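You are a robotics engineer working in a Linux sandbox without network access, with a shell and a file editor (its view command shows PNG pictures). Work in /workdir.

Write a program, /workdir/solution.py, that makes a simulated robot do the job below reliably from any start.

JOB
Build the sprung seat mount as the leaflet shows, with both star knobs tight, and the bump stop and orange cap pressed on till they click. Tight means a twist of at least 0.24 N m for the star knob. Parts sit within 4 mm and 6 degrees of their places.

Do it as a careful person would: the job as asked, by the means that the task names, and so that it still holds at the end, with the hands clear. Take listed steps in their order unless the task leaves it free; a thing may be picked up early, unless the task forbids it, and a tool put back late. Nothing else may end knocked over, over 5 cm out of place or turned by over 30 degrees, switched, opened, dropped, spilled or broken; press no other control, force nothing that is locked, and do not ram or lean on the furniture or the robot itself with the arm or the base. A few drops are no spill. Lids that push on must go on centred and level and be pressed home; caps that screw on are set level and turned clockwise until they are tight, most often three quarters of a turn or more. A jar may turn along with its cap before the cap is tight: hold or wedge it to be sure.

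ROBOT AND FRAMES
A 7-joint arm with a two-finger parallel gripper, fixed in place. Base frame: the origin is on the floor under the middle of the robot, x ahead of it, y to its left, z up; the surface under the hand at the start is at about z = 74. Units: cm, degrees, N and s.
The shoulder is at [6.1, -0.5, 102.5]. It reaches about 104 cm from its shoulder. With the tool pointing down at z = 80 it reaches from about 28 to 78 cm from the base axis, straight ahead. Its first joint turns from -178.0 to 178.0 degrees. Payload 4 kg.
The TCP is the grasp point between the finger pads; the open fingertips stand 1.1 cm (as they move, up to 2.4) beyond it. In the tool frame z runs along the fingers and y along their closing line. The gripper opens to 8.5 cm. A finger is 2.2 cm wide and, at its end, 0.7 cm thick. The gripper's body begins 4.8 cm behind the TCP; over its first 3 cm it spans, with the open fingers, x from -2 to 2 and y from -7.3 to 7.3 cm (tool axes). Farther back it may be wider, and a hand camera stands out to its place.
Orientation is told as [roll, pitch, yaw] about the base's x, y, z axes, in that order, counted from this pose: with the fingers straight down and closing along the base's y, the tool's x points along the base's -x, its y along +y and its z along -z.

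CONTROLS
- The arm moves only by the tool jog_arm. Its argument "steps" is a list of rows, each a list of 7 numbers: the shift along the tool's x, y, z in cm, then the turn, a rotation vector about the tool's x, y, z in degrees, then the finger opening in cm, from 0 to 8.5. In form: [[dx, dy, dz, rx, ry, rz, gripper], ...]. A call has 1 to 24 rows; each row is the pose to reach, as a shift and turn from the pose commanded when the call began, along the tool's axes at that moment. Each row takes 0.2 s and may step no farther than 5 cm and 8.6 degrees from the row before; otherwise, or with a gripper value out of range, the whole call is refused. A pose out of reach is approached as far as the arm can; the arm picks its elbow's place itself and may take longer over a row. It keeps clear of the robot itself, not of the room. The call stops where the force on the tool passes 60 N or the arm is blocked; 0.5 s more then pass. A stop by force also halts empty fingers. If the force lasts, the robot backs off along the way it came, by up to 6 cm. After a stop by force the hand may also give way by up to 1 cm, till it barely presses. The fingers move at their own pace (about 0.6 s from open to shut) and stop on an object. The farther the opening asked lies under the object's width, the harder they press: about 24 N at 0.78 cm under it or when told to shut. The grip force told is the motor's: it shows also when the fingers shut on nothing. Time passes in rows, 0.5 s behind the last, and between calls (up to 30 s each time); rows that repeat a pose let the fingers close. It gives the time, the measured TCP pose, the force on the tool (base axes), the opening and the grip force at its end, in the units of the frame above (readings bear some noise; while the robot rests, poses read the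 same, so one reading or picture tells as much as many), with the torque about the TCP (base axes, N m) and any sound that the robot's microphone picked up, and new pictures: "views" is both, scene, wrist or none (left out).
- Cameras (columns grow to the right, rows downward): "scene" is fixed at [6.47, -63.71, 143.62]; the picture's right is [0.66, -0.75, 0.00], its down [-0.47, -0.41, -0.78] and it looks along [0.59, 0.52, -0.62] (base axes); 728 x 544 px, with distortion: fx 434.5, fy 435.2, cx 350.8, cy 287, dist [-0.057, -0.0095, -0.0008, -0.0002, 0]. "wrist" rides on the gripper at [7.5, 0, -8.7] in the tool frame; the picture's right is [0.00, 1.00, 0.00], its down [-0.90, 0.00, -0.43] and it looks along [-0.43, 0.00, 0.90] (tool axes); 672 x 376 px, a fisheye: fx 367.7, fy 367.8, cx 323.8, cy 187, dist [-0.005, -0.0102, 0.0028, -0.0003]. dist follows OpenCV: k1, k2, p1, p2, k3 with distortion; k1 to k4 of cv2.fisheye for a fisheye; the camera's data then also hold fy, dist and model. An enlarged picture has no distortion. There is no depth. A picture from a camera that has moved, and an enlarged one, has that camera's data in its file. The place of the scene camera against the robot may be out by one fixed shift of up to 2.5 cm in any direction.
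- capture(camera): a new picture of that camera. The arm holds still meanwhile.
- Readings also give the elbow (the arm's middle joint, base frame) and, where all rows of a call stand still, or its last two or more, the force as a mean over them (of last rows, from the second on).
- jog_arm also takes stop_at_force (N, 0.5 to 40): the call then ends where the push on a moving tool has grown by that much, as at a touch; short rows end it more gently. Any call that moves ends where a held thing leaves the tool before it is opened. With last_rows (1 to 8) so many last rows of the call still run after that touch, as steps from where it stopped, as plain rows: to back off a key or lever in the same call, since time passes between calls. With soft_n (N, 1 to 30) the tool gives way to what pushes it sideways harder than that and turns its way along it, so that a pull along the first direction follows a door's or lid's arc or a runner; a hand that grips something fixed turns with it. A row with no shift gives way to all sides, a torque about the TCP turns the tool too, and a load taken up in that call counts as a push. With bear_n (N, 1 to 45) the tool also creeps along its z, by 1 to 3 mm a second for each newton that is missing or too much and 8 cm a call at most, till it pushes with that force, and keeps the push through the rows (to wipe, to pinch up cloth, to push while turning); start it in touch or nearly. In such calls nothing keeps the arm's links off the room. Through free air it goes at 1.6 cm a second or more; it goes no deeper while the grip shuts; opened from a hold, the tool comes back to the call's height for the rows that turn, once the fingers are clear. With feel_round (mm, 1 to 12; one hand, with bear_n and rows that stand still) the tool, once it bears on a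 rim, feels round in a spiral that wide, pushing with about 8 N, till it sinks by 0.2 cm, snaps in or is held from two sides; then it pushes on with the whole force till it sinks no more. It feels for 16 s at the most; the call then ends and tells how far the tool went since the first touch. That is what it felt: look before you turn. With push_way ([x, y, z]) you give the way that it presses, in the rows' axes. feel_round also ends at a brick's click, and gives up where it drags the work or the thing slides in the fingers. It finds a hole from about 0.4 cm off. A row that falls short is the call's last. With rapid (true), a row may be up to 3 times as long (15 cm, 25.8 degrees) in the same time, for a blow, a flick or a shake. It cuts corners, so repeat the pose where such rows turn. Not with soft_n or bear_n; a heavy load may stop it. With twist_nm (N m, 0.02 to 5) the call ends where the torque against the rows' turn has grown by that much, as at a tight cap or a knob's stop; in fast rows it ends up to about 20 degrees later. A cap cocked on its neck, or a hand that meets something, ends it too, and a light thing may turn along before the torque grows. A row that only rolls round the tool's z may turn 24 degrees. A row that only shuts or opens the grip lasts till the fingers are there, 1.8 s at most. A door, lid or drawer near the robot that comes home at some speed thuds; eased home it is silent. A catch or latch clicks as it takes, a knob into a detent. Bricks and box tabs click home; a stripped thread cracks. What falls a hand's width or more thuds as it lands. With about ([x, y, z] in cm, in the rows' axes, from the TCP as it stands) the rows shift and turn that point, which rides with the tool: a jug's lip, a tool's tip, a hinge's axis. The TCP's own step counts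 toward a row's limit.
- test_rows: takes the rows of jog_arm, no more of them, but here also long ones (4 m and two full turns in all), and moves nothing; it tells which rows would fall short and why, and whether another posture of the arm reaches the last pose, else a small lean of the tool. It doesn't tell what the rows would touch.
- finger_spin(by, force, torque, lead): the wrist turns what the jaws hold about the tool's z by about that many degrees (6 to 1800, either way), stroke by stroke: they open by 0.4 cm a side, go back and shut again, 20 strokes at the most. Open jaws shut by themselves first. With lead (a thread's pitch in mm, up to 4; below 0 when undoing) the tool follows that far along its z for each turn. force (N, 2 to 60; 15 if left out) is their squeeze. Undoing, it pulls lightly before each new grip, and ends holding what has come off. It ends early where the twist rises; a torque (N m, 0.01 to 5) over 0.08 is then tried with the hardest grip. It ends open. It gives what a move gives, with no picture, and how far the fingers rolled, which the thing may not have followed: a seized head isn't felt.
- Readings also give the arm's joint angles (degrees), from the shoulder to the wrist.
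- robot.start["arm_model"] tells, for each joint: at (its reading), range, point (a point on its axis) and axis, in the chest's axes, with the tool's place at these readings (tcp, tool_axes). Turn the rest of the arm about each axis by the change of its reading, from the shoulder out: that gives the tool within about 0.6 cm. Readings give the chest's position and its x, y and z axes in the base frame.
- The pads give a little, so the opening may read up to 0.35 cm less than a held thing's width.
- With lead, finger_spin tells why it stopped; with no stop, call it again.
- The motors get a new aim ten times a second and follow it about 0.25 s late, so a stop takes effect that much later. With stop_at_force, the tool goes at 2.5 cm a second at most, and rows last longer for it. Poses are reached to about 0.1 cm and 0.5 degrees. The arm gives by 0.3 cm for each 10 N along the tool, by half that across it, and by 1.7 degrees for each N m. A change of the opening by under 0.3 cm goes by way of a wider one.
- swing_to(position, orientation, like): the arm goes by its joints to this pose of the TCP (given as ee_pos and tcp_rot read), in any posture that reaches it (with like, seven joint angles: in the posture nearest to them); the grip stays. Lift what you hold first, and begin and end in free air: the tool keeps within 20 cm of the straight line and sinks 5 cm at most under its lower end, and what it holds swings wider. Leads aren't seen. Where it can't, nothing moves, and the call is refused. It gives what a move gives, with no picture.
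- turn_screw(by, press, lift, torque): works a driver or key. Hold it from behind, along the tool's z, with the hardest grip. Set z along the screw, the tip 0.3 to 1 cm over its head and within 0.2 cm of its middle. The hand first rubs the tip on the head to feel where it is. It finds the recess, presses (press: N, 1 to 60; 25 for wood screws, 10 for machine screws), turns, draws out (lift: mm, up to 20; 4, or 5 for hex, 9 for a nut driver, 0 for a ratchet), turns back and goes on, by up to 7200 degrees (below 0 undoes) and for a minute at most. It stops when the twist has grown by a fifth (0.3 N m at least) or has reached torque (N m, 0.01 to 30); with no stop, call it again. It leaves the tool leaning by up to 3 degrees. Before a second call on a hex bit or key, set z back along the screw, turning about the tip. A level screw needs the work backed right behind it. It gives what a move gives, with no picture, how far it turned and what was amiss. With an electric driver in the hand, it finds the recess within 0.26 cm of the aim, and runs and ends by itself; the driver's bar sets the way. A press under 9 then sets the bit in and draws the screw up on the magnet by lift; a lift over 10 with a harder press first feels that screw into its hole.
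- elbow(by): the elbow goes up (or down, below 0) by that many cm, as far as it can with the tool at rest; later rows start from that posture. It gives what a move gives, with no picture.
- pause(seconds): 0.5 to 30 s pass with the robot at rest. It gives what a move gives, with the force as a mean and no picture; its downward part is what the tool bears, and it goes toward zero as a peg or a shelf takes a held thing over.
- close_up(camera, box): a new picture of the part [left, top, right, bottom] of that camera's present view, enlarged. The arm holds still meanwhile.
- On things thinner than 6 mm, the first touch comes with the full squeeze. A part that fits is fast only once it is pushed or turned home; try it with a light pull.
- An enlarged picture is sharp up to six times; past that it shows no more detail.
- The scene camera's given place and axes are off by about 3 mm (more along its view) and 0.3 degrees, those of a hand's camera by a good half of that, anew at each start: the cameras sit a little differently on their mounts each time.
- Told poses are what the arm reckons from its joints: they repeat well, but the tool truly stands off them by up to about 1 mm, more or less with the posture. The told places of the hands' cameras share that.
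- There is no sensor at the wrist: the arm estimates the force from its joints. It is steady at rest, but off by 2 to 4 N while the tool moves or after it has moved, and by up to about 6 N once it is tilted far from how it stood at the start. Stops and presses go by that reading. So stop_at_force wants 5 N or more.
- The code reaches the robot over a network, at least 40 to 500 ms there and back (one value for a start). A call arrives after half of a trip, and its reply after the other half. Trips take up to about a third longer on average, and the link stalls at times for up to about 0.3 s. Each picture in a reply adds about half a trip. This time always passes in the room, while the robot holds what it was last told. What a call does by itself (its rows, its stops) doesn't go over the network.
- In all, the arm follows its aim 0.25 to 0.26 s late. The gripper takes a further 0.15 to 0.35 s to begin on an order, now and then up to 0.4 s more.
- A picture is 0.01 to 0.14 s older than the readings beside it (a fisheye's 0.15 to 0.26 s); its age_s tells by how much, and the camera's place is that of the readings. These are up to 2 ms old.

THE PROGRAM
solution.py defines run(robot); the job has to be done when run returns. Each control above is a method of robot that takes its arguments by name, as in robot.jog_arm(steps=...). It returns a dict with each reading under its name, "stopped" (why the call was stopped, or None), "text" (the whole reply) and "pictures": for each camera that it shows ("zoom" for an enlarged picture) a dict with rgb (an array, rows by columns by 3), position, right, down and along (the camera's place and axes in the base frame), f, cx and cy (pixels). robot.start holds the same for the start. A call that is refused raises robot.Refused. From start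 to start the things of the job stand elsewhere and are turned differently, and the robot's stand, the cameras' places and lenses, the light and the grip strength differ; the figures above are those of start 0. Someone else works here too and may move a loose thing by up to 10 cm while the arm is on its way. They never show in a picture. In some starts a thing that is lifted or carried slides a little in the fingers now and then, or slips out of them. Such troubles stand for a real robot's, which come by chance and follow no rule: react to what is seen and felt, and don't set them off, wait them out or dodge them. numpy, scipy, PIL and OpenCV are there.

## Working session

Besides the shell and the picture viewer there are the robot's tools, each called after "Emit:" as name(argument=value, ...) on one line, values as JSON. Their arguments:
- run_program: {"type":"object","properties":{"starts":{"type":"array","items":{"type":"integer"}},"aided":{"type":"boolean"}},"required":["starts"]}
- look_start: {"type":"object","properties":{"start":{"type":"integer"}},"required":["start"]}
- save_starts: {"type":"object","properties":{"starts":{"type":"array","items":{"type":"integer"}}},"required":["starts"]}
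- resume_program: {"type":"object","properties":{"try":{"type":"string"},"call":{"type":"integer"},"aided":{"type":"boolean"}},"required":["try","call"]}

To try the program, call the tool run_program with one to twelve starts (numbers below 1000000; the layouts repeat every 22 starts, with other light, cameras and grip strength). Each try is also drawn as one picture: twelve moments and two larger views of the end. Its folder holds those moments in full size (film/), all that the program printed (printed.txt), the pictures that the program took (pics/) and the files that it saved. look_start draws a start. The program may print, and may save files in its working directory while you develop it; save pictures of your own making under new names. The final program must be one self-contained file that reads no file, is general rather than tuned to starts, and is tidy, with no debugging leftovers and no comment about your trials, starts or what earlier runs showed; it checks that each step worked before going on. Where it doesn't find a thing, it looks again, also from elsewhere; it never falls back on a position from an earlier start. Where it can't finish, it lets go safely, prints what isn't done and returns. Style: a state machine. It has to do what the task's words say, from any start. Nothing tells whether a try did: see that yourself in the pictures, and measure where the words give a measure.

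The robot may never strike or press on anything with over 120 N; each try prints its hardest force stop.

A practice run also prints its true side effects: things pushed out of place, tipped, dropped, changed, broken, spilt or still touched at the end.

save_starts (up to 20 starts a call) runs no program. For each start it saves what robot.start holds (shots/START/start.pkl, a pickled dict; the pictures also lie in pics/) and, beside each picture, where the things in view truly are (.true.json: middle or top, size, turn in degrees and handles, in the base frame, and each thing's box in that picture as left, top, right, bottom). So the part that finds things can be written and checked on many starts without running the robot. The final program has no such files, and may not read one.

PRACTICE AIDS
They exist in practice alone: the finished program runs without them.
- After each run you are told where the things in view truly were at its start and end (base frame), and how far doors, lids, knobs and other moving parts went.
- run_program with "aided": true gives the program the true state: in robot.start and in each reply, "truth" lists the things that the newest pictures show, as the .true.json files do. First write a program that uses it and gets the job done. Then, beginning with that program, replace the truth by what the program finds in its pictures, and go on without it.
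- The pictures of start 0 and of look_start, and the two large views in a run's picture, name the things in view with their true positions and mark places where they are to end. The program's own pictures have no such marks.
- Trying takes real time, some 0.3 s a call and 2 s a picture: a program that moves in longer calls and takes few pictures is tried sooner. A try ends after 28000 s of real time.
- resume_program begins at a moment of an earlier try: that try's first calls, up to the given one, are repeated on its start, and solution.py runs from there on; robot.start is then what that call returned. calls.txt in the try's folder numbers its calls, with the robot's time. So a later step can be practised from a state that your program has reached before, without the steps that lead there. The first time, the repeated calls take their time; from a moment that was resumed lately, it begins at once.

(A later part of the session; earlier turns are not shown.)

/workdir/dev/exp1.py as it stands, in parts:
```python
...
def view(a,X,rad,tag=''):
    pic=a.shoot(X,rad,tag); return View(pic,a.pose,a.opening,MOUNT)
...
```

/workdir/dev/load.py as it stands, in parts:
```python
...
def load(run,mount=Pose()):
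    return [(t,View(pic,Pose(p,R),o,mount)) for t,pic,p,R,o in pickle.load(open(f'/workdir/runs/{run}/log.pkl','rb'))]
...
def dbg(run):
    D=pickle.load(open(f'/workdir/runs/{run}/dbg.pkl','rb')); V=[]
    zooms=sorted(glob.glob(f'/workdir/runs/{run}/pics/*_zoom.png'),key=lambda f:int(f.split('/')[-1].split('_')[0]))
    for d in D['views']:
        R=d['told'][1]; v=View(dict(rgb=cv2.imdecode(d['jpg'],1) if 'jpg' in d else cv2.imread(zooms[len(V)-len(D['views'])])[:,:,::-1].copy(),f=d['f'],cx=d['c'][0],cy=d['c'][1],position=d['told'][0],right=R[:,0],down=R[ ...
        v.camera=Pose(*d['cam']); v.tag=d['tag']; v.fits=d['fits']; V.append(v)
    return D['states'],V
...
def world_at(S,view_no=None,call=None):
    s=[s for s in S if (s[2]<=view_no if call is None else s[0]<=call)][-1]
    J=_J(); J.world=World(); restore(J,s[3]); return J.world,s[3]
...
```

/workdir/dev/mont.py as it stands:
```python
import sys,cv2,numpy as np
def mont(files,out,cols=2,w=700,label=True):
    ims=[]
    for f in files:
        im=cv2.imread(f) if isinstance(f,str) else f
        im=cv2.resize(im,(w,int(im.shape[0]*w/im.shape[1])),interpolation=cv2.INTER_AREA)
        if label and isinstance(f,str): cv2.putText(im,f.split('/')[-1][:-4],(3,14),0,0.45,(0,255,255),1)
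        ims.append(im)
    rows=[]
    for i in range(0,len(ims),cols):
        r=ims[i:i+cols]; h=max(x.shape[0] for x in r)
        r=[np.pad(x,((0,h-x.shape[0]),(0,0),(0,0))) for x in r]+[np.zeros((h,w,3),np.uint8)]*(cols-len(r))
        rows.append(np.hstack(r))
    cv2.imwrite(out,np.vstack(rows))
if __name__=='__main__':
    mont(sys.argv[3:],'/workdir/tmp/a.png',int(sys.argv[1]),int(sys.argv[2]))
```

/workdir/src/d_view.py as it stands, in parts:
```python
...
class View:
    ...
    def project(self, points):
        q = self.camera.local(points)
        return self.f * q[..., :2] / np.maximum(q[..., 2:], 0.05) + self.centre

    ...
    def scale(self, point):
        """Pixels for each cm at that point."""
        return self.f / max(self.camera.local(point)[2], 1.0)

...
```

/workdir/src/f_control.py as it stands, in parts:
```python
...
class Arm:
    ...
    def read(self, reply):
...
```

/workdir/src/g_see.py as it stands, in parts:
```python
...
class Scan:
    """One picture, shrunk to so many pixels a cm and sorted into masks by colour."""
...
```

```bash
cd /workdir; tail -n +301 src/k_job.py
```

```text
        if not self.sink(arm.pose.p[2] - grasp.tool.p[2], 4.6, 8):
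            return self.snagged
        arm.set_grip(grasp.width - 1.05)
        widest = 3.95 if thing.kind is KNOB else grasp.width
        if arm.squeeze < 4 or not grasp.width - 0.45 < arm.opening < widest + 0.25:
            arm.set_grip(grasp.opening)
            return self.snagged
        self.world.loose.remove(thing)
        arm.load = held(thing, arm.pose)
        return self.lift

    def snagged(self):
        """Notes where the fingertips met something, so that the next grasp is another one."""
        arm = self.arm
        half, tip = arm.opening / 2 + 0.4, fingertip(arm.opening)
        self.world.snags.append(arm.pose.apply([[0, -half, tip], [0, half, tip]]))
        self.thing.failures, self.thing.detail = self.thing.failures + 1, 0.0
        self.rise()
        return self.choose

    def lift(self):
        """Lifts the part and checks that it is held well enough to be mounted."""
        arm = self.arm
        arm.feel_to(arm.aim.raised(2.5), force=14)
        self.rise()
        self.world.snags, self.base_found = [], False
        if self.measure_load() is None or arm.load.kind is not self.step.kind:
            return self.set_down
        return self.carry

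    def set_down(self):
        """Stands the part on a free spot, to be picked up again in a better way."""
        arm, world, load = self.arm, self.world, self.arm.load
        shun = [(self.plate_start, 13.0)] * (self.plate_start is not None) + [(world.base.p, 15.0)]
        tool = plan_set_down(world, load, arm.opening, arm.aim, shun)
        if tool is None:
            return self.give_up
        self.travel(tool)
        if arm.feel_to(tool.raised(0.5), force=8, hold=2):
            arm.true_up(tool.raised(0.5))
            self.sink(0.6, 0.2, 6)
        world.loose.append(Thing(load.kind, arm.part, 2.0))
        arm.let_go(arm.opening + 1.5)
        self.rise()
        return self.choose

    # ---- states: mounting

    def carry(self):
        """Brings the part up beside its pin, where one picture shows both, and measures them."""
        arm, world, step = self.arm, self.world, self.step
        load = arm.load
        plan = plan_mounting(world, load, self.place(step.z), arm.opening, arm.aim)
        if plan is None or lean_in_hand(Pose(), load.pose) > load.kind.most_lean + 4:
            return self.set_down
        self.spin, self.short = plan
        tool = tool_for(load, self.place(step.mouth + 1.0), self.spin)
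        self.travel(tool.shifted(-unit(tool.R[:, 0] * [1, 1, 0]) * (min(load.shape.radius, 4.2) + 1.3)))
        before = world.base
        if not self.check_base(arm.look_at(world.base.apply(BASE.points), 2.0), 0.15) and not self.base_found:
            self.base_found = self.find_base_again()
            return self.carry_again if self.base_found else self.set_down
        if flat_distance(before.apply([step.x, 0, 0]), self.place(0).p) > 1.0:
            return self.carry_again
        tops = [[x, 0, step.mouth] for x in ((POST_X, -POST_X) if load.kind is PLATE else (step.x,))]
        view = self.measure_load(world.base.apply(tops))
        if view is None:
            return self.set_down
        if step.mouth > POST_TOP:
            world.refit_built(view, PLATE)
        return self.insert

    def carry_again(self):
        self.step.tries += 1
        return self.carry if self.step.tries <= self.MOST_TRIES else self.give_up

    def tool_at(self, z):
        """The tool pose that has the load on its pin with its underside at height z."""
        place = self.place(z)
        if self.step.mouth > POST_TOP:
            plate = next(thing for thing in self.world.built if thing.kind is PLATE)
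            spindle = (self.world.base @ plate.pose).apply(UP * SPINDLE_TOP)
            place = Pose([*spindle[:2], place.p[2]], place.R)
        return tool_for(self.arm.load, place, self.spin)

    def lower_to(self, z, step, force=9):
        """Lowers the load to height z. True if it got there."""
        return self.sink(self.height() - z, step, force)

    def insert(self):
        """Threads the part on its pin."""
        arm, step = self.arm, self.step
        near = self.tool_at(step.mouth + 0.5)
        arm.line(self.above(near), free=True)
        if not arm.feel_to(near, hold=2):
            return self.back_out
        arm.true_up(near)
        arm.sounds = ''
        if step.kind in FASTENED:
            self.lower_to(step.z, 0.2, 7)
            return self.screw_on if step.kind is KNOB else self.press_on
        if not self.lower_to(step.mouth - 0.7, 0.2):
            arm.feel_round(10)
            if self.height() > step.mouth - 0.4:
                return self.back_out
        goal = step.z + self.short
        if not self.lower_to(goal + 0.4, 1.0) and self.height() > goal + 0.5:
            arm.feel_round(10)
        self.lower_to(goal - 0.1, 0.2, 7)
        return self.release

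    def back_out(self):
        self.step.misses += 1
        self.arm.feel_to(self.arm.aim.raised(2.0), force=20)
        self.rise()
        return self.carry_again

    def press_on(self):
        """Presses a bump stop or cap on with the part still in the fingers."""
        arm = self.arm
        arm.press(20)
        arm.ease_off()
        if not arm.clicked:
            arm.feel_round(28)
        return self.release if arm.clicked or self.height() < self.step.mouth - 0.35 else self.back_out

    def release(self):
        arm = self.arm
        arm.let_go(arm.opening + 1.2)
        self.rise()
        return self.press_home if self.step.kind in (BUMP, CAP) and not arm.clicked else self.verify

    def press_home(self):
        """Presses on the top of the part with the closed fingertips."""
        arm, step = self.arm, self.step
        top = self.place(step.z + step.kind.shape.height).p
        tool = plan_pressing(self.world, top + UP * fingertip(0), arm.aim)
        arm.grip = 0.0
        self.travel(tool)
        arm.sounds = ''
        if arm.feel_to(tool.raised(1.3), hold=2):
            arm.true_up(tool.raised(1.3))
            arm.feel_to(tool.raised(-0.3), 0.2, 8)
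            arm.press(40)
        arm.ease_off()
        self.rise()
        return self.verify

    def screw_on(self):
        """Turns the knob on to its thread while holding it, and tries it with a light pull."""
        arm = self.arm
        if self.step.misses > 1:
            arm.feel_round(8)
        start, centre = arm.aim, arm.part.p
        sweep = min(arm.joints[6] + 135, 270)
        for angles in np.array_split(np.arange(8, sweep, 8), 2):
            sunk = arm.aim.p[2] - start.p[2]
            arm.follow([start.turned(turn_z(-angle), centre).raised(sunk) for angle in angles], bear_n=6)
        low = arm.pose.p[2]
        arm.line(arm.aim.raised(0.75), hold=2, step=0.25)
        if arm.pose.p[2] > low + 0.3:
            return self.back_out
        arm.line(arm.aim.raised(-0.5), hold=1)
        arm.let_go(5.4)
        return self.tighten

    def tighten(self):
        """Spins the knob down until it stalls twice running, at well over the twist that is asked for."""
        arm, world, step = self.arm, self.world, self.step
        arm.grip = 5.4
        self.rise()
        over = self.place(POST_TOP + 6).p
        self.travel(Pose(over, tool_axes(azimuth(over), (0, 0), 0)))
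        self.check_base(arm.look_at(world.base.apply(BASE.points), 2.0), 0.15)
        fit, there = self.see_part()
        if not there:
            return self.verify
        tool = Pose([*self.place(POST_TOP).p[:2], fit.pose.p[2] + 1.15 + fingertip(3.4)], arm.aim.R)
        arm.feel_to(tool, force=8, hold=2)
        arm.true_up(tool)
        step.stalls = 0
        for _ in range(8):
            arm.call('finger_spin', by=120 if step.stalls else 1800, lead=1.5, torque=self.FULL_TWIST)
            arm.grip = min(arm.opening, FULL_OPENING)
            slipped_at = re.search(r'about ([\d.]+) N m', arm.stopped or '')
            stalled = 'torque asked' in (arm.stopped or '') or (slipped_at and float(slipped_at[1]) > self.TIGHT)
            step.stalls = step.stalls + 1 if stalled else 0
            if step.stalls == 2 or (arm.stopped and not stalled):
                break
        arm.set_grip(5.8)
        self.rise()
        return self.verify

    # ---- states: checking

    def see_part(self):
        """The fit of the present step's part on its pin, and whether it is there at all."""
        world, step = self.world, self.step
        place = self.place(step.z)
        view = self.arm.look_at(place.apply(step.kind.shape.points), 1.5)
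        fit = fit_on_pin(view, step.kind, place, world.assembly())
        share = colour_share(view, world.wood, step.kind, fit.pose, world.assembly())
        return fit, fit.agreement > 0.5 and share > 0.4

    def verify(self):
        """Checks that the part sits at its place."""
        arm, world, step = self.arm, self.world, self.step
        arm.grip, self.eyes = FULL_OPENING, []
        arm.line(arm.aim.raised(max(0.0, self.place(step.z).p[2] + 12 - arm.aim.p[2])), hold=3, free=True)
        for attempt in range(3):
            if attempt:
                self.look(self.place(step.z).p, 22.0)
            fit, there = self.see_part()
            too_high = world.base.local(fit.pose.p)[2] > step.z + (0.3 if step.kind in FASTENED else 0.45)
            if there and not too_high:
                break
        if not there:
            self.last_seen = self.place(0).p
            return self.choose
        if too_high or (step.kind is KNOB and step.stalls < 2):
            step.tries += 2
            if step.tries > self.MOST_TRIES:
                return self.give_up
            if step.kind in FASTENED:
                return self.tighten if step.kind is KNOB else self.press_home
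            self.thing = Thing(step.kind, fit.pose, 2.0)
            world.loose.append(self.thing)
            self.grasp = plan_grasp(world, self.thing, arm.aim)
            return self.approach if self.grasp else self.give_up
        world.build(step.kind, Pose([step.x, 0.0, step.z]), fit.pose)
        print(f'The {step.kind.name} is on.')
        self.steps.pop(0)
        self.last_seen = None
        return self.choose

    def after_loss(self):
        """Finds out where a part went that slipped out of the fingers."""
        arm, world = self.arm, self.world
        self.last_seen = np.r_[arm.pose.p[:2], TABLE]
        arm.set_grip(arm.opening + 2.0)
        self.rise()
        arm.call('pause', seconds=2.0)
        if flat_distance(self.last_seen, self.place(0).p) < 2.0 and self.thing.kind is self.step.kind:
            return self.verify
        self.eyes = []
        self.look(self.last_seen, 34.0)
        return self.choose

    def get_free(self):
        """Backs off upward after a blocked move and sorts the arm's posture out."""
        arm = self.arm
        arm.aim = arm.pose
        arm.line(self.above(arm.aim).raised(2.0))
        if self.mishaps % 2:
            arm.call('elbow', by=15)
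        else:
            self.reset_posture(0)
        if self.world.base is None:
            return self.survey
        return self.carry_again if arm.load is not None else self.choose

    def inspect(self):
        """Takes the hand well clear of the finished mount."""
        self.arm.grip = FULL_OPENING
        self.arm.line(self.above(self.arm.aim).raised(4.0), hold=2)
        print('The seat mount is built.')

    def give_up(self):
        """Lets go of what is held as gently as it can, and tells what is left."""
        arm = self.arm
        try:
            if arm.load is not None:
                spots = free_spots(self.world, arm.load.shape.radius)
                if spots:
                    self.travel(arm.aim.shifted((spots[0] - arm.part.p) * [1, 1, 0]))
                arm.feel_to(arm.aim.raised(TABLE - lowest(arm.aim, arm.opening, arm.load)), force=7)
                arm.let_go(arm.opening + 1.5)
            self.rise()
        except (Lost, Blocked, self.robot.Refused):
            arm.load = None
        print('Not done:', ', '.join(step.kind.name for step in self.steps))


def run(robot):
    Job(robot).run()
```

```bash
cd /workdir; cat dev/debug.py dev/sabotage3.py dev/load.py dev/show.py tmp/t1.py; cat dev/ed.py
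```

```text
# ============================== DEV ONLY
import resource, pickle, time, traceback, functools
np.set_printoptions(precision=2, suppress=True, linewidth=200)
_LOG = open('log.txt', 'w'); _VIEWS = []; _JOB = [None]; _CALLS = [0]
def L(*a): print(*a, file=_LOG, flush=True)
_STD = ('t','ee_pos','tcp_rot','contact_force','wrist_torque','opening','grasp_force','joint angles','elbow','chest position','chest axes','mean force',"joints allow a turn about the tool's z of")
_read = Arm.read
def _rd(self, reply):
    _read(self, reply)
    extra = [l[:200] if 'by as much as was asked' not in l else 'touch' for l in reply.get('text','').split('\n') if l.split(':')[0] not in _STD and 'truth' not in l and l.strip()]
    import sys
    f = sys._getframe(1); names = []
    while f is not None and len(names) < 4:
        if f.f_code.co_name not in ('follow', 'line', 'run', 'w', '_rd', 'call'): names.append(f.f_code.co_name)
        f = f.f_back
    L(f"   #{_CALLS[0]} t{reply['t']:.0f} {'<'.join(names[:2])} p{self.pose.p} F{np.round(self.force,1)} op{self.opening} g{self.squeeze:.0f} q3 {self.joints[2]:.0f} q7 {self.joints[6]:.0f}", *extra if _CALLS[0] else [])
    if reply['stopped'] and not any(k in reply['stopped'] for k in ('by as much as was asked', 'the twist at the wrist')): print(f"#{_CALLS[0]} STOP", reply['stopped'][:110])
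Arm.read = _rd
_pic = Arm.picture
def _picture(self, *a):
    v = _pic(self, *a); v.tag = f"#{_CALLS[0]} {_JOB[0].cur}"; v.fits = []; v.no = len(_VIEWS)
    _VIEWS.append(dict(tag=v.tag, call=_CALLS[0], f=v.f, c=v.centre, told=(v.told.p, v.told.R), cam=(v.camera.p, v.camera.R), tool=(v.tool.p, v.tool.R), opening=v.opening, carried=[(_kind(s), p.p, p.R) for s, p in v.carried], fits=v.fits)); L(f'   picture {v.no} {v.tag} f{v.f:.0f}'); return v
Arm.picture = _picture
def _kind(shape):
    return next((k.name for k in ROUND_KINDS + (PLATE,) if k.shape is shape), 'base' if shape is BASE else 'other')
def _wrapfit(name):
    fn = globals()[name]
    def g(*a, **k):
        r = fn(*a, **k)
        if isinstance(r, Fit):
            J = _JOB[0]; ref = r.view.tool if name == 'fit_load' else J.world.base
            L(f'   {name} {_kind(r.shape)} at{ref.local(r.pose.p)} axis{r.pose.axis @ ref.R} sup {r.support:.2f} agr {r.agreement:.2f} seen {r.seen:.2f} ev {r.evidence:.0f}')
            r.view.fits.append((_kind(r.shape), r.pose.p, r.pose.R))
        else: L(f'   {name}', r if not isinstance(r, tuple) else [x if not isinstance(x, Pose) else (x.p, rotvec(x.R)) for x in r])
        return r
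    globals()[name] = g
for _n in ('fit_load', 'fit_on_pin', 'colour_share', 'calibrate', 'plan_mounting'): _wrapfit(_n)
_fb = World.fit_base
def _fit_base(self, *a):
    r = _fb(self, *a); L(f'   fit_base {r.pose.p} {heading(r.pose.R[:,0]):.2f} sup {r.support:.2f} framed {r.framed:.2f} seen {r.seen:.2f} ev {r.evidence:.0f}'); return r
World.fit_base = _fit_base
def _th(t): return f"{t.kind.name if t.kind else '?' + t.colour} {np.round(t.middle,1)} t{t.pose.tilt:.0f} s{t.score:.2f} d{t.detail:.0f}"
_pg = plan_grasp
def plan_grasp(world, thing, *a):
    g = _pg(world, thing, *a)
    L('   plan_grasp', _th(thing), '->', g and f'{tool_coordinates(g.tool)} op {g.opening:.1f} w {g.width} cost {g.cost:.2f}'); return g
def _state(J):
    w = J.world; P = lambda p: None if p is None else (p.p, p.R)
    return dict(wood=w.wood, table=w.table, leaflet=P(w.leaflet), base=P(w.base), trays=[P(t) for t in w.trays], snags=list(w.snags),
        loose=[(t.kind and t.kind.name, P(t.pose), t.score, t.colour, t.detail, t.shape.radius, t.shape.height) for t in w.loose], built=[(t.kind.name, P(t.pose)) for t in w.built],
        mount=P(J.arm.mount), load=J.arm.load and (J.arm.load.kind.name, P(J.arm.load.pose)), left=len(J.steps), aim=P(J.arm.aim), grip=J.arm.grip, plate_start=J.plate_start,
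        thing=J.thing and (J.thing.kind.name, P(J.thing.pose)), spin=J.spin, short=J.short)
_STATES = []
def _wrapstate(name):
    fn = getattr(Job, name)
    @functools.wraps(fn)
    def w(self):
        self.cur = name; t0 = time.process_time(); before = list(self.world.loose)
        L(f'== {name} #{_CALLS[0]} {self.steps[0].kind.name if self.steps else ""} try {self.steps[0].tries if self.steps else 0}')
        _STATES.append((_CALLS[0], name, len(_VIEWS), _state(self)))
        if name in ('search', 'make_room', 'nudge', 'snagged', 'set_down', 'carry_again', 'back_out', 'press_home', 'get_free') or name == 'survey' and self.surveys: print(f'#{_CALLS[0]} {name} {self.steps[0].kind.name}', flush=True)
        if name == 'choose': _dump()
        if self.steps and self.steps[0].tries > DEV_TRIES: print('DEV ABORT', self.steps[0].kind.name); return None
        if _CALLS[0] > 2500 or len(self.steps) <= STOP_AT_LEFT and name == 'choose': return None
        try: return fn(self)
        finally:
            for t in before:
                if t not in self.world.loose: L('   -', _th(t))
            for t in self.world.loose:
                if t not in before: L('   +', _th(t))
            L(f'   cpu {time.process_time() - t0:.1f}')
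    setattr(Job, name, w)
for _n in [n for n in 'survey calibrate choose search find make_room nudge approach close_on snagged lift set_down carry carry_again insert back_out press_on release press_home screw_on tighten verify after_loss get_free inspect give_up'.split() + MORE_STATES if hasattr(Job, n)]: _wrapstate(_n)
_print = print
def print(*a, **k):
    if 'file' not in k:
        _print(*a, file=_LOG, flush=True)
        if str(a[0]).endswith(' is on.'): return
    _print(*a, **k)
class _Robot:
    def __init__(self, robot): self.r = robot; self.start = robot.start; self.Refused = robot.Refused
    def __getattr__(self, n):
        def c(**k):
            _CALLS[0] += 1; return getattr(self.r, n)(**k)
        return c
def restore(J, S):
    w = J.world; P = lambda p: None if p is None else Pose(*p); K = {k.name: k for k in ROUND_KINDS + (PLATE,)}
    w.wood, w.table, w.leaflet, w.base, w.trays, w.snags = S['wood'], S['table'], P(S['leaflet']), P(S['base']), [P(t) for t in S['trays']], list(S['snags'])
    w.loose = []
    for n, p, sc, col, det, r, h in S['loose']:
        t = Thing(K[n], P(p), sc) if n else Thing(None, P(p), 0.0, Shape(pin(r, 0, h, .2)), col); t.detail = det; w.loose.append(t)
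    w.built = [Thing(K[n], P(p)) for n, p in S['built']]
    if hasattr(J, 'arm'):
        J.arm.mount = P(S['mount']); J.arm.load = S['load'] and Thing(K[S['load'][0]], P(S['load'][1])); J.arm.aim = P(S['aim']); J.arm.grip = S['grip']
        J.steps = J.steps[len(J.steps) - S['left']:]; J.plate_start = S['plate_start']; J.calibrated = True; J.surveys = 1; J.spin = S['spin']; J.short = S['short']
        J.thing = S['thing'] and (w.nearest(K[S['thing'][0]], S['thing'][1][0]) or Thing(K[S['thing'][0]], P(S['thing'][1])))
def run(robot):
    J = _JOB[0] = Job(_Robot(robot)); J.cur = ''; t0 = time.time()
    if RESUME:
        _CALLS[0], name, _, S = pickle.loads(RESUME); restore(J, S); J.survey_, first = J.survey, [getattr(J, name)]
        def once():
            J.survey = J.survey_; return first[0]
        J.survey = once
    try: J.run()
    except Exception: print(traceback.format_exc()[-900:])
    print(f"calls {_CALLS[0]} pics {len(_VIEWS)} t {J.arm.reply['t']:.0f} real {time.time() - t0:.0f} cpu {time.process_time():.0f} MB {resource.getrusage(resource.RUSAGE_SELF).ru_maxrss // 1024}")
    _dump()
def _dump(): pickle.dump(dict(states=_STATES, views=_VIEWS), open('dbg.pkl', 'wb'))

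# ---- DEV: parts are let fall from carrying height, picked up again and put aside
_rng = np.random.default_rng()
_all_steps = leaflet_steps
SAB_ORDER = [('orange cap', 3), ('star knob', 3), ('seat flange', 2), ('bridge plate', 4)]
def leaflet_steps():
    first = {}
    for s in _all_steps(): first.setdefault(s.kind.name, s)
    for n, k in SAB_ORDER: first[n].drops = k
    return [first[n] for n, _ in SAB_ORDER]
def _sab_carry(self):
    arm, step, world = self.arm, self.step, self.world
    lean = lean_in_hand(Pose(), arm.load.pose)
    plan = plan_mounting(world, arm.load, self.place(step.z), arm.opening, arm.aim)
    if lean > arm.load.kind.most_lean + 4 or plan is None: return self.set_down
    if not hasattr(step, 'twins'): step.twins = [t.middle for t in world.loose if t.kind is step.kind]
    if not step.drops:
        print(f'#{_CALLS[0]} HELD {step.kind.name} lean {lean:.0f}')
        if step.kind is PLATE: return self.give_up
        self.set_down(); self.steps.pop(0); self.last_seen = None
        return self.choose
    step.drops -= 1; step.tries = 0
    way = plan_route(world, arm, tool_for(arm.load, self.place(step.mouth + 1.0), plan[0]), arm.load) or [arm.aim]
    k = int(_rng.integers(max(1, int(len(way) * 0.8))))
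    if k > 2: arm.follow(way[:k - 2], free=True)
    print(f'#{_CALLS[0]} DROP {arm.load.kind.name} at base', np.round(world.base.local((way[k] @ arm.load.pose).p), 1))
    arm.load = None; arm.grip = min(arm.opening + 0.6, 8.5)
    arm.follow(way[max(k - 2, 0):k + 1] + [way[k]] * 2)
    return self.after_loss
Job.carry = _sab_carry
_cands = Job.candidates
Job.candidates = lambda self: [t for t in _cands(self) if all(flat_distance(t.middle, q) > 2.5 for q in getattr(self.step, 'twins', []))]
World.nearest = lambda self, kind, point: min((t for t in self.loose if t.kind is kind and (kind is not _JOB[0].step.kind or all(flat_distance(t.middle, q) > 2.5 for q in getattr(_JOB[0].step, 'twins', [])))), default=None, key=lambda t: flat_distance(t.middle, point))
_choose = Job.choose
def _sab_choose(self):
    if self.steps and self.step.tries >= 6:
        print(f'#{_CALLS[0]} FAILED', self.step.kind.name); self.steps.pop(0); self.searches = None
    return _choose(self)
Job.choose = _sab_choose
import glob, pickle, sys, time, json
sys.path.insert(0,'/workdir/dev')
from mont import mont
for f in sorted(glob.glob('/workdir/src/[a-z]_*.py')): exec(compile(open(f).read(),f,'exec'))
np.set_printoptions(precision=3,suppress=True,linewidth=160)
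def load(run,mount=Pose()):
    return [(t,View(pic,Pose(p,R),o,mount)) for t,pic,p,R,o in pickle.load(open(f'/workdir/runs/{run}/log.pkl','rb'))]
def overlay(fit,im=None,text=''):
    v=fit.view
    if im is None: im=v.rgb[:,:,::-1].copy()
    if hasattr(fit,'shown'):
        for u,s in zip(v.project(fit.pose.apply(fit.points)),fit.shown):
            cv2.circle(im,(int(u[0]*16),int(u[1]*16)),22,(0,255,0) if s>.5 else (255,0,255),-1,cv2.LINE_AA,4)
    cv2.putText(im,text,(5,30),0,0.9,(0,0,0),5); cv2.putText(im,text,(5,30),0,0.9,(255,255,255),2)
    return im
NAMES={k.name:k for k in ROUND_KINDS+(PLATE,)}; NAMES['pivot cap']=CAP
def truth_of(run):
    import os
    f=f'/workdir/runs/{run}/truth.pkl'
    if os.path.exists(f): return pickle.load(open(f,'rb'))
    sys.path.insert(0,'/workdir/tmp'); from truth import truth
    return truth(int(run.split('start')[1]))
RUNS=['017_start1']+[f'018_start{s}' for s in (2,3,5,7,12,17,19)]+[f'007_start{s}' for s in (4,8,15)]
KN=dict(NAMES); 
def shape_of(n): return BASE if n=='base' else KN[n].shape if n in KN else None
def dbg(run):
    D=pickle.load(open(f'/workdir/runs/{run}/dbg.pkl','rb')); V=[]
    zooms=sorted(glob.glob(f'/workdir/runs/{run}/pics/*_zoom.png'),key=lambda f:int(f.split('/')[-1].split('_')[0]))
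    for d in D['views']:
        R=d['told'][1]; v=View(dict(rgb=cv2.imdecode(d['jpg'],1) if 'jpg' in d else cv2.imread(zooms[len(V)-len(D['views'])])[:,:,::-1].copy(),f=d['f'],cx=d['c'][0],cy=d['c'][1],position=d['told'][0],right=R[:,0],down=R[:,1],along=R[:,2]),Pose(*d['tool']),d['opening'],Pose(),[(shape_of(n),Pose(p,R)) for n,p,R in d['carried']])
        v.camera=Pose(*d['cam']); v.tag=d['tag']; v.fits=d['fits']; V.append(v)
    return D['states'],V
_src=open('/workdir/dev/debug.py').read(); exec(_src[_src.index('def restore'):_src.index('def run(robot)')])
class _J: pass
def world_at(S,view_no=None,call=None):
    s=[s for s in S if (s[2]<=view_no if call is None else s[0]<=call)][-1]
    J=_J(); J.world=World(); restore(J,s[3]); return J.world,s[3]
def draw(v,items,im=None,col=(0,255,0)):
    if im is None: im=v.rgb[:,:,::-1].copy()
    for shape,pose in items:
        if shape is None: continue
        X,_=shape.edges(pose.local(v.camera.p))
        for u in v.project(pose.apply(X)):
            if (np.abs(u)<5000).all(): cv2.circle(im,(int(u[0]*16),int(u[1]*16)),14,col,-1,cv2.LINE_AA,4)
    return im
"""show.py RUN cols width n n n ... (n or n- for no overlay; nw = world after)"""
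exec(open('/workdir/dev/load.py').read())
S,V=dbg(sys.argv[1]); ims=[]
for a in sys.argv[4:]:
    n=int(a.rstrip('-w')); v=V[n]
    im=(255*(v.rgb[:,:,::-1]/255.)**.75).astype(np.uint8).copy()
    if a[-1]=='w':
        s=[s for s in S if s[2]>n][0]; J=_J(); J.world=w=World(); restore(J,s[3])
        draw(v,w.assembly()+[(t.shape,t.pose) for t in w.loose if t.kind]+[(TRAY,t) for t in w.trays],im); draw(v,[(t.shape,t.pose) for t in w.loose if not t.kind],im,(255,0,255))
    elif a[-1]!='-': draw(v,[(shape_of(k),Pose(p,R)) for k,p,R in v.fits],im)
    cv2.putText(im,f'{n} {v.tag}',(5,25),0,0.8,(0,0,0),4); cv2.putText(im,f'{n} {v.tag}',(5,25),0,0.8,(255,255,255),2); ims.append(im)
mont(ims,'/workdir/tmp/a.png',int(sys.argv[2]),int(sys.argv[3]))
exec(open('/workdir/dev/load.py').read())
run=sys.argv[1]; S,V=dbg(run); ims=[]
for n in map(int,sys.argv[2:]):
    w,_=world_at(S,n); t0=time.process_time()
    for t in w.loose: t.detail=min(t.detail,8)
    w.update(V[n]); print(n,'cpu %.1f'%(time.process_time()-t0),[(t.kind and t.kind.name,np.round(t.middle,1),round(t.pose.tilt),round(t.score,2)) for t in w.loose if V[n].frames(V[n].project(t.middle))])
    ims.append(draw(V[n],[(t.shape,t.pose) for t in w.loose]))
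mont(ims,'/workdir/tmp/a.png',3,520)
def rep(f,a,b,n=1):
    p='/workdir/src/'+f+'.py' if '/' not in f else '/workdir/'+f
    s=open(p).read()
    assert s.count(a)>=1, (f,a)
    assert n==0 or s.count(a)==n, (f,a,s.count(a))
    open(p,'w').write(s.replace(a,b))
def between(f,a,b,new):
    p='/workdir/src/'+f+'.py'; s=open(p).read(); i=s.index(a); j=s.index(b,i+1) if b else len(s)
    open(p,'w').write(s[:i]+new+s[j:])
```

```bash
cd /workdir; for s in 29 32 34; do echo == $s; grep -n "knob\|KNOB\|DROP\|drop" runs/029_start$s/log.txt | head -30; done; ls runs/029_start29
```

```text
== 29
39:   + star knob [55.6 13.6 75.3] t0 s1.18 d4
40:   + star knob [63.3 -2.6 75.8] t61 s1.17 d3
64:   - star knob [63.3 -2.6 75.8] t61 s1.17 d3
66:   + star knob [62.9 -2.8 75.3] t0 s1.50 d12
88:#35 DROP orange cap at base [-20.7   7.9  15. ]
99:   - star knob [55.6 13.6 75.3] t0 s1.18 d4
102:   + star knob [55.5 14.2 75.3] t0 s1.44 d10
138:#54 DROP orange cap at base [-11.4   3.2  15. ]
188:#73 DROP orange cap at base [-8.7  1.6 15. ]
251:   - star knob [55.5 14.2 75.3] t0 s1.44 d10
253:   + star knob [55.5 14.1 75.3] t0 s1.57 d14
284:== choose #113 star knob try 0
286:== find #113 star knob try 1
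291:   plan_grasp star knob [55.4 14.1 75.2] t0 s1.56 d54 -> [ 15.89  51.41  77.01  -0.07   0.07 -51.9 ] op 5.8 w 3.4 cost 0.25
292:   - star knob [55.5 14.1 75.3] t0 s1.57 d14
295:   + star knob [55.4 14.1 75.2] t0 s1.56 d54
297:== approach #116 star knob try 1
302:== close_on #119 star knob try 1
306:   - star knob [55.5 14.1 75.2] t0 s1.56 d54
308:== lift #122 star knob try 1
312:   fit_load star knob at[-0.01 -0.02  3.22] axis[ 0.    0.01 -1.  ] sup 1.00 agr 1.00 seen 0.76 ev 53
316:#126 DROP star knob at base [-5.1  8.5 14.3]
318:== after_loss #127 star knob try 0
327:== choose #132 star knob try 0
329:== search #132 star knob try 1
330:#132 search star knob
363:== survey #146 star knob try 3
364:#146 survey star knob
391:   - star knob [62.9 -2.8 75.3] t0 s1.50 d12
418:   + star knob [62.9 -2.8 75.4] t0 s1.46 d9
== 32
30:   + star knob [77.5 20.4 75.8] t0 s1.56 d9
40:   + star knob [74.1  7.9 75.3] t0 s1.19 d4
65:   - star knob [74.1  7.9 75.3] t0 s1.19 d4
67:   + star knob [73.8  8.2 75.3] t0 s1.48 d12
89:#34 DROP orange cap at base [-37.4  -6.1  14.4]
129:#52 DROP orange cap at base [-24.   -6.9  14.7]
139:   - star knob [77.5 20.4 75.8] t0 s1.56 d9
143:   + star knob [77.5 20.4 75.7] t0 s1.56 d11
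176:#71 DROP orange cap at base [-16.4  -6.2  15. ]
185:   - star knob [73.8  8.2 75.3] t0 s1.48 d12
187:   + star knob [73.7  8.2 75.3] t0 s1.34 d7
200:   - star knob [73.7  8.2 75.3] t0 s1.34 d7
202:   + star knob [73.8  8.1 75.3] t0 s1.36 d8
234:== choose #94 star knob try 0
236:== find #94 star knob try 1
241:   plan_grasp star knob [77.5 20.4 75.6] t0 s1.72 d55 -> [15.89 74.24 77.84  2.41 -5.53 23.93] op 5.8 w 3.4 cost 3.37
242:   - star knob [77.5 20.4 75.7] t0 s1.56 d11
243:   - star knob [73.8  8.1 75.3] t0 s1.36 d8
246:   + star knob [73.8  8.3 75.3] t0 s1.48 d12
247:   + star knob [77.5 20.4 75.6] t0 s1.72 d55
249:== approach #97 star knob try 1
254:== close_on #100 star knob try 1
258:   - star knob [77.6 20.5 75.6] t0 s1.72 d55
260:== lift #103 star knob try 1
264:   fit_load star knob at[-0.15  0.02  3.63] axis[ 0.1   0.   -0.99] sup 0.99 agr 0.99 seen 0.78 ev 57
268:#107 DROP star knob at base [ 1.8 -7.5 14.3]
270:== after_loss #108 star knob try 0
277:   + star knob [54.3 47.4 75.6] t91 s1.71 d11
279:== choose #113 star knob try 0
281:== find #113 star knob try 1
== 34
28:   + star knob [86.5 10.8 75.4] t0 s1.12 d6
123:#51 DROP orange cap at base [-20.8   1.1  14.7]
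148:   + star knob [ 60.5 -13.7  75.1] t2 s1.24 d2
169:#69 DROP orange cap at base [-25.    2.3  14.5]
178:   - star knob [ 60.5 -13.7  75.1] t2 s1.24 d2
180:   + star knob [ 60.5 -13.7  75. ] t2 s1.32 d4
213:#87 DROP orange cap at base [-20.    5.1  14.3]
222:   - star knob [ 60.5 -13.7  75. ] t2 s1.32 d4
224:   + star knob [ 60.5 -13.6  75.2] t4 s1.30 d5
267:== choose #111 star knob try 0
269:== find #111 star knob try 1
274:   plan_grasp star knob [ 60.4 -13.6  75.2] t0 s1.58 d50 -> [-14.42  56.01  77.03   0.06   0.04  86.09] op 5.8 w 3.4 cost 0.50
275:   - star knob [ 60.5 -13.6  75.2] t4 s1.30 d5
276:   + star knob [ 60.4 -13.6  75.2] t0 s1.58 d50
278:== approach #114 star knob try 1
283:== close_on #117 star knob try 1
287:   - star knob [ 60.4 -13.6  75.3] t0 s1.58 d50
289:== lift #120 star knob try 1
293:   fit_load star knob at[ 0.38 -0.03  3.09] axis[ 0.01  0.01 -1.  ] sup 1.00 agr 1.00 seen 0.79 ev 62
296:#123 DROP star knob at base [-39.5  11.3  14.3]
298:== after_loss #124 star knob try 0
309:   + star knob [60.7 -6.9 75.7] t0 s1.65 d12
311:== choose #129 star knob try 0
313:== find #129 star knob try 1
318:   plan_grasp star knob [60.7 -7.  75.5] t0 s1.64 d54 -> [-7.28 55.14 77.74 -0.08  0.02 27.59] op 5.8 w 3.4 cost 0.16
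320:   - star knob [60.7 -6.9 75.7] t0 s1.65 d12
322:   + star knob [60.7 -7.  75.5] t0 s1.64 d54
324:== approach #132 star knob try 1
329:== close_on #135 star knob try 1
333:   - star knob [60.7 -6.9 75.6] t0 s1.64 d54
calls.txt
dbg.pkl
film
film.png
log.txt
pics
printed.txt
solution.py
```

```bash
cd /workdir; sed -n 316,365p runs/029_start29/log.txt | cut -c1-170; echo; grep -n "#142\|#14[0-9]\|#15[0-9]" runs/029_start32/log.txt | head -5; awk '/== set_down #142/,/== survey/' runs/029_start32/log.txt | cut -c1-170 | head -70
```

```text
#126 DROP star knob at base [-5.1  8.5 14.3]
   #127 t257 _sab_carry<<module> p[55.41 24.18 91.46] F[0.5 0.2 0.3] op3.95 g0 q3 -37 q7 1 heard: thud
== after_loss #127 star knob try 0
   #128 t259 set_grip<after_loss p[55.41 24.17 91.45] F[ 0.3 -0.1  0.6] op5.97 g0 q3 -37 q7 1
   #129 t259 rise<after_loss p[55.41 24.17 91.45] F[ 0.6 -0.2  0.4] op5.97 g0 q3 -37 q7 1
   #130 t262 after_loss<<module> p[55.41 24.17 91.45] F[ 0.8 -0.4  0.2] op5.97 g0 q3 -37 q7 1
   #131 t264 travel<look p[52.66 22.79 99.03] F[1.1 0.3 0.2] op5.97 g0 q3 -34 q7 -14
   picture 36 #132 after_loss f363
   fit_base [57.29 33.82 73.91] 137.49 sup 0.77 framed 0.99 seen 0.99 ev 420
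   + rebound buffer [47.9 13.9 75.5] t87 s1.38 d8
   cpu 1.0
== choose #132 star knob try 0
   cpu 0.0
== search #132 star knob try 1
#132 search star knob
   #133 t266 travel<look p[52.74 22.8  94.98] F[ 1.7  0.6 -0.2] op5.97 g0 q3 -35 q7 -16
   picture 37 #134 search f363
   fit_base [57.29 33.81 73.93] 137.47 sup 0.80 framed 0.91 seen 0.91 ev 393
   #135 t270 travel<look p[32.31 46.84 96.25] F[ 0.   1.3 -0. ] op5.97 g0 q3 -41 q7 -19
   picture 38 #136 search f363
   fit_base [57.16 33.78 73.98] 137.61 sup 1.00 framed 0.36 seen 0.36 ev 249
   #137 t274 travel<look p[29.67 36.8  96.29] F[-0.1 -0.1 -0.2] op5.97 g0 q3 -45 q7 -20
   picture 39 #138 search f363
   fit_base [57.19 33.74 74.  ] 137.44 sup 0.93 framed 0.26 seen 0.26 ev 186
   #139 t279 travel<look p[54.79 32.26 94.92] F[0.2 0.2 0. ] op5.97 g0 q3 -33 q7 -15
   picture 40 #140 search f363
   fit_base [57.26 33.84 73.91] 137.53 sup 0.86 framed 1.00 seen 1.00 ev 450
   #141 t282 travel<look p[41.63 21.96 96.16] F[ 1.1 -0.5  0.4] op5.97 g0 q3 -40 q7 -16
   picture 41 #142 search f363
   fit_base [57.34 33.75 74.  ] 137.52 sup 0.99 framed 0.18 seen 0.18 ev 152
   #143 t285 travel<look p[50.07 28.98 93.23] F[2.  1.  1.3] op5.97 g0 q3 -35 q7 -22
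   picture 42 #144 search f363
   fit_base [57.25 33.84 73.9 ] 137.51 sup 0.85 framed 1.00 seen 1.00 ev 450
   #145 t288 travel<look p[38.76 22.61 95.72] F[ 1.  -0.2  1.4] op5.97 g0 q3 -29 q7 -59
   picture 43 #146 search f363
   fit_base [57.29 33.76 73.92] 137.55 sup 0.91 framed 0.53 seen 0.53 ev 343
   - guide bush [48.4 53.8 75.3] t0 s1.60 d8
   - guide bush [36.7 58.6 75.3] t0 s1.60 d7
   - spring seat [33.8 49.4 75.3] t0 s1.74 d10
   - spring seat [31.3 39.4 75.3] t0 s1.78 d10
   - rebound buffer [47.9 13.9 75.5] t87 s1.38 d8
   + spring seat [33.8 49.4 75.3] t0 s1.69 d12
   + guide bush [48.2 53.7 75.3] t0 s1.72 d14
   + guide bush [36.5 58.6 75.3] t0 s1.71 d14
   + spring seat [31.3 39.3 75.3] t0 s1.73 d12
   + ?black [46.8 14.1 75.3] t0 s0.00 d14
   cpu 9.3
== survey #146 star knob try 3
#146 survey star knob
   #147 t291 set_grip<survey p[38.76 22.61 95.71] F[1.5 0.3 1.7] op8.51 g0 q3 -29 q7 -59

362:   #140 t276 feel_to<lift p[58.18  7.2  79.38] F[-4.7 -0.3  1.1] op3.89 g20 q3 36 q7 -37
363:   #141 t277 rise<lift p[58.19  7.22 91.14] F[-6.  -1.   0.4] op3.89 g21 q3 40 q7 -32
364:   picture 40 #142 lift f1362
368:== set_down #142 star knob try 2
369:#142 set_down star knob
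== set_down #142 star knob try 2
#142 set_down star knob
   plan_grasp star knob [61.6 16.2 76.4] t90 s0.00 d0 -> [ 14.9   58.31  77.33  40.39  11.52 -74.08] op 5.8 w 3.4 cost 5.83
   plan_grasp star knob [23.7 55.3 76.4] t90 s0.00 d0 -> [  70.92   57.59   77.33   39.44  -14.44 -110.1 ] op 5.8 w 3.4 cost 5.92
   plan_grasp star knob [23.7 55.2 76.4] t90 s0.00 d0 -> [ 70.85  57.99  77.33  42.    -0.02 -90.03] op 5.8 w 3.4 cost 5.87
   plan_grasp star knob [23.7 55.2 76.4] t90 s0.00 d0 -> [ 70.92  58.38  77.33  39.49  14.29 -70.1 ] op 5.8 w 3.4 cost 5.82
   plan_grasp star knob [59.3  7.4 76.4] t90 s0.00 d0 -> [  8.69  55.04  77.98 -15.95  25.41  32.13] op 5.8 w 3.4 cost 6.43
   plan_grasp star knob [59.4  7.3 76.4] t90 s0.00 d0 -> [  8.88  54.64  77.41 -28.34  22.19  51.94] op 5.8 w 3.4 cost 6.15
   plan_grasp star knob [59.4  7.3 76.4] t90 s0.00 d0 -> [  9.17  54.35  77.33 -39.86  13.22  71.65] op 5.8 w 3.4 cost 5.87
   plan_grasp star knob [59.5  7.3 76.4] t90 s0.00 d0 -> [  9.23  53.96  77.33 -41.98  -1.16  91.59] op 5.8 w 3.4 cost 5.92
   plan_grasp star knob [59.6  7.3 76.4] t90 s0.00 d0 -> [  9.14  53.56  77.33 -39.03 -15.51 111.68] op 5.8 w 3.4 cost 5.97
   plan_grasp star knob [65.8 16.9 76.4] t90 s0.00 d0 -> [ 16.94  61.31  77.98 -24.91 -16.72 123.88] op 5.8 w 3.4 cost 6.66
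   plan_grasp star knob [24.2 55.1 76.4] t90 s0.00 d0 -> [ 73.32  58.04  77.13 -53.95   2.36 -92.5 ] op 5.8 w 3.4 cost 6.03
   plan_grasp star knob [72.2  0.  76. ] t90 s0.00 d0 -> [ -0.02  64.74  76.84   0.7  -47.99   0.84] op 5.8 w 3.4 cost 5.36
   plan_grasp star knob [71.6 -9.1 76. ] t90 s0.00 d0 -> [ -8.57  64.83  76.73  26.5  -47.05  29.39] op 5.8 w 3.4 cost 5.48
   plan_grasp star knob [72.  -4.4 76. ] t90 s0.00 d0 -> [  -4.8    65.09   76.89   21.44  -20.98 -134.38] op 5.8 w 3.4 cost 7.32
   plan_grasp star knob [72.  -4.4 76. ] t90 s0.00 d0 -> [ -4.99  65.48  76.84  43.79 -19.67  65.81] op 5.8 w 3.4 cost 5.62
   plan_grasp star knob [59.5  7.8 76.4] t90 s0.00 d0 -> [   6.82   53.67   77.33   40.37  -11.57 -106.  ] op 5.8 w 3.4 cost 5.91
   plan_grasp star knob [59.4  7.8 76.4] t90 s0.00 d0 -> [  6.77  54.07  77.33  41.9    2.97 -85.95] op 5.8 w 3.4 cost 5.86
   #143 t284 travel<set_down p[71.32 -0.06 91.64] F[-3.  -0.9 -0.3] op3.89 g21 q3 -7 q7 -3
   #144 t290 feel_to<set_down p[71.33  0.04 77.83] F[-3.1 -0.9  0.1] op3.89 g21 q3 -3 q7 -4
   #145 t291 feel_to<sink p[71.41  0.02 77.41] F[-3.5 -0.5  2.9] op3.89 g20 q3 -3 q7 -4
   #146 t292 set_grip<let_go p[71.41  0.02 77.22] F[-3.3 -0.4  1.6] op5.35 g0 q3 -3 q7 -4
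   #147 t294 rise<set_down p[71.32 -0.02 90.46] F[-2.3 -0.3  0.8] op5.35 g0 q3 -6 q7 -3
   + star knob [72.3  0.  76. ] t90 s2.00 d0
   cpu 1.1
== choose #147 star knob try 2
   cpu 0.0
== find #147 star knob try 3
   #148 t296 travel<look p[69.39  0.07 91.95] F[-0.9  1.1  1.4] op5.35 g0 q3 -6 q7 -2
   picture 41 #149 find f363
   fit_base [47.38 45.31 74.  ] 96.40 sup 1.00 framed 0.05 seen 0.05 ev 41
   - ?pale [64.7  3.1 75.2] t0 s0.00 d31
   - ?pale [54.8  0.8 75. ] t0 s0.00 d25
   - star knob [72.3  0.  76. ] t90 s2.00 d0
   cpu 0.9
== choose #149 star knob try 3
   cpu 0.0
== search #149 star knob try 4
#149 search star knob
   #150 t299 travel<look p[69.29  0.07 96.98] F[-1.6  1.8  0.1] op5.35 g0 q3 -6 q7 -2
   picture 42 #151 search f363
   fit_base [47.53 45.29 73.99] 95.63 sup 0.99 framed 0.13 seen 0.13 ev 95
   #152 t305 travel<look p[24.49 59.97 97.47] F[-2.2  0.2  0.4] op5.35 g0 q3 -20 q7 -7
   picture 43 #153 search f363
   fit_base [47.04 45.09 73.92] 95.75 sup 0.93 framed 0.68 seen 0.68 ev 467
   #154 t309 travel<look p[18.1  33.55 95.8 ] F[-0.6  0.   1.2] op5.35 g0 q3 -24 q7 -7
   picture 44 #155 search f363
   fit_base [47.15 45.1  74.  ] 95.67 sup 1.00 framed 0.07 seen 0.07 ev 74
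   #156 t315 travel<look p[ 9.23 55.21 96.34] F[-1.3  1.3  0.5] op5.35 g0 q3 -26 q7 -12
   picture 45 #157 search f363
   fit_base [46.98 45.13 74.  ] 95.46 sup 1.00 framed 0.05 seen 0.05 ev 42
   #158 t320 travel<look p[45.12 43.06 94.98] F[-0.4  0.4  1.7] op5.35 g0 q3 -15 q7 -7
   picture 46 #159 search f363
   fit_base [47.17 45.19 73.92] 95.77 sup 0.86 framed 1.00 seen 1.00 ev 437
   #160 t323 travel<look p[27.53 37.03 95.77] F[-0.9  0.1  1.1] op5.35 g0 q3 -23 q7 -9
   picture 47 #161 search f363
   fit_base [47.2  45.1  73.95] 95.62 sup 0.96 framed 0.31 seen 0.31 ev 224
   #162 t326 travel<look p[41.33 38.89 93.19] F[-2.   0.9  0.6] op5.35 g0 q3 -16 q7 -10
   picture 48 #163 search f363
   fit_base [47.19 45.2  73.9 ] 95.77 sup 0.79 framed 1.00 seen 1.00 ev 442
   #164 t329 travel<look p[24.62 36.37 95.33] F[-1.6  0.7  1.1] op5.35 g0 q3 -12 q7 -52
   picture 49 #165 search f363
   fit_base [47.13 45.09 74.  ] 95.73 sup 0.94 framed 0.15 seen 0.15 ev 138
   - bridge plate [29.  39.6 77.4] t1 s1.72 d8
   - coil spring [ 0.9 70.6 77.3] t2 s1.65 d4
   - spring seat [19.3 36.4 74.9] t0 s1.60 d9
   - spring seat [ 9.3 58.2 75.3] t0 s1.64 d8
   - bump stop [25.3 62.8 76.4] t0 s1.46 d9
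   - guide bush [19.8 75.2 75.3] t0 s1.69 d8
```

```bash
cd /workdir; cat > tmp/crop.py <<'E'
exec(open('/workdir/dev/load.py').read())
ims=[]
for a in sys.argv[1:]:
    run,n,x,y,z=a.split(':'); S,V=dbg(run); v=V[int(n)]; p=np.array([float(x),float(y),float(z)])
    u=v.project(p); r=int(5*v.scale(p)); im=(255*(v.rgb[:,:,::-1]/255.)**.75).astype(np.uint8)
    im=cv2.copyMakeBorder(im,r,r,r,r,cv2.BORDER_CONSTANT)
    c=im[int(u[1]):int(u[1])+2*r,int(u[0]):int(u[0])+2*r]
    ims.append(cv2.resize(c,(400,400),interpolation=cv2.INTER_CUBIC))
    w,_=world_at(S,int(n)); sc=Scan(v,w.wood); m=np.zeros(sc.view.rgb.shape,np.uint8)+90
    for k,col in (('wood',(90,140,190)),('blue',(255,120,0)),('green',(0,160,0)),('pale',(255,255,255)),('black',(0,0,0)),('yellow',(0,255,255)),('brass',(255,0,255)),('orange',(0,128,255)),('red',(0,0,255))): m[sc.masks[k]]=col
    u=sc.view.project(p); r=int(5*sc.view.scale(p)); m=cv2.copyMakeBorder(m,r,r,r,r,cv2.BORDER_CONSTANT)
    ims.append(cv2.resize(m[int(u[1]):int(u[1])+2*r,int(u[0]):int(u[0])+2*r],(400,400),interpolation=cv2.INTER_NEAREST))
mont(ims,'/workdir/tmp/a.png',4,330)
E
grep -n "picture" runs/029_start34/log.txt | sed -n 44,70p | tr '\n' ';'; echo; grep "knob" runs/029_start31/log.txt | sed -n 1,200p | grep -v plan_grasp | tail -50 | cut -c1-120
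```

```text
363:   picture 43 #151 find f1369;371:   picture 44 #154 approach f1439;382:   picture 45 #160 lift f1326;418:   picture 46 #168 find f363;420:   picture 47 #169 find f1375;433:   picture 48 #173 approach f1248;444:   picture 49 #179 lift f1258;461:   picture 50 #186 find f363;463:   picture 51 #187 find f1375;475:   picture 52 #190 approach f1452;486:   picture 53 #196 lift f1254;498:   picture 54 #203 after_loss f363;507:   picture 55 #205 search f363;510:   picture 56 #207 search f363;513:   picture 57 #209 search f363;516:   picture 58 #211 search f363;519:   picture 59 #213 search f363;522:   picture 60 #215 search f363;525:   picture 61 #217 search f363;528:   picture 62 #219 search f363;548:   picture 63 #225 survey f363;550:   picture 64 #227 survey f363;552:   picture 65 #229 survey f363;554:   picture 66 #231 survey f363;556:   picture 67 #233 survey f363;558:   picture 68 #235 survey f363;602:   picture 69 #237 search f363;
== after_loss #147 star knob try 0
   + star knob [46.7 48.5 75.3] t178 s1.93 d13
== choose #152 star knob try 0
== find #152 star knob try 1
   - star knob [46.7 48.5 75.3] t178 s1.93 d13
   + star knob [46.6 48.4 75.5] t180 s1.90 d56
== approach #155 star knob try 1
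== close_on #158 star knob try 1
   - star knob [46.5 48.4 75.4] t180 s1.90 d56
== lift #162 star knob try 1
   fit_load star knob at[1.18 0.09 0.68] axis[-0.8  -0.    0.59] sup 0.92 agr 0.92 seen 0.89 ev 113
== set_down #165 star knob try 1
#165 set_down star knob
   + star knob [66.6 13.2 76.6] t90 s2.00 d0
== choose #171 star knob try 1
== find #171 star knob try 2
   - star knob [66.6 13.2 76.6] t90 s2.00 d0
== choose #173 star knob try 2
== search #173 star knob try 3
#173 search star knob
== survey #191 star knob try 5
#191 survey star knob
   - star knob [79.1 20.4 75.8] t0 s1.67 d17
   + star knob [79.2 20.3 75.8] t0 s1.51 d9
   + star knob [67.7 13.2 76.4] t83 s1.12 d9
== choose #207 star knob try 5
== find #207 star knob try 6
   - star knob [67.7 13.2 76.4] t83 s1.12 d9
   + star knob [67.7 13.5 76.1] t95 s1.68 d58
== approach #210 star knob try 6
== close_on #213 star knob try 6
   - star knob [67.6 13.4 76.1] t92 s1.68 d58
== lift #216 star knob try 6
   fit_load star knob at[-2.14 -0.04  2.53] axis[ 0.81 -0.01 -0.58] sup 1.00 agr 1.00 seen 1.00 ev 73
== set_down #219 star knob try 6
#219 set_down star knob
   + star knob [66.7 12.9 76. ] t0 s2.00 d0
#224 FAILED star knob
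   - star knob [79.2 20.3 75.8] t0 s1.51 d9
   - star knob [66.7 12.9 76. ] t0 s2.00 d0
   + star knob [79.1 20.4 75.8] t0 s1.65 d17
   + star knob [66.7 12.7 75.8] t3 s1.63 d12
   - star knob [79.1 20.4 75.8] t0 s1.65 d17
   - star knob [66.7 12.7 75.8] t3 s1.63 d12
   + star knob [79.1 20.3 75.8] t0 s1.55 d8
   + star knob [66.7 12.6 75.8] t0 s1.53 d8
   - star knob [79.1 20.3 75.8] t0 s1.55 d8
   - star knob [66.7 12.6 75.8] t0 s1.53 d8
   + star knob [66.8 12.6 75.8] t0 s1.61 d10
   + star knob [79.2 20.3 75.7] t2 s1.55 d9
```

```bash
cd /workdir; grep -n "picture" runs/029_start31/log.txt | grep "#17[0-9]"; python tmp/crop.py 029_start29:36:47.1:14:75.7 029_start29:43:47.1:14:75.7 029_start32:41:72.3:0:75.7 029_start32:42:72.3:0:75.7 029_start34:54:36.8:36.9:76.5 029_start34:59:36.8:36.9:76.5 029_start34:61:36.8:36.9:76.5 029_start31:48:67.6:13.4:76.1
```

```text
428:   picture 47 #173 find f363
440:   picture 48 #175 search f363
443:   picture 49 #177 search f363
446:   picture 50 #179 search f363
```

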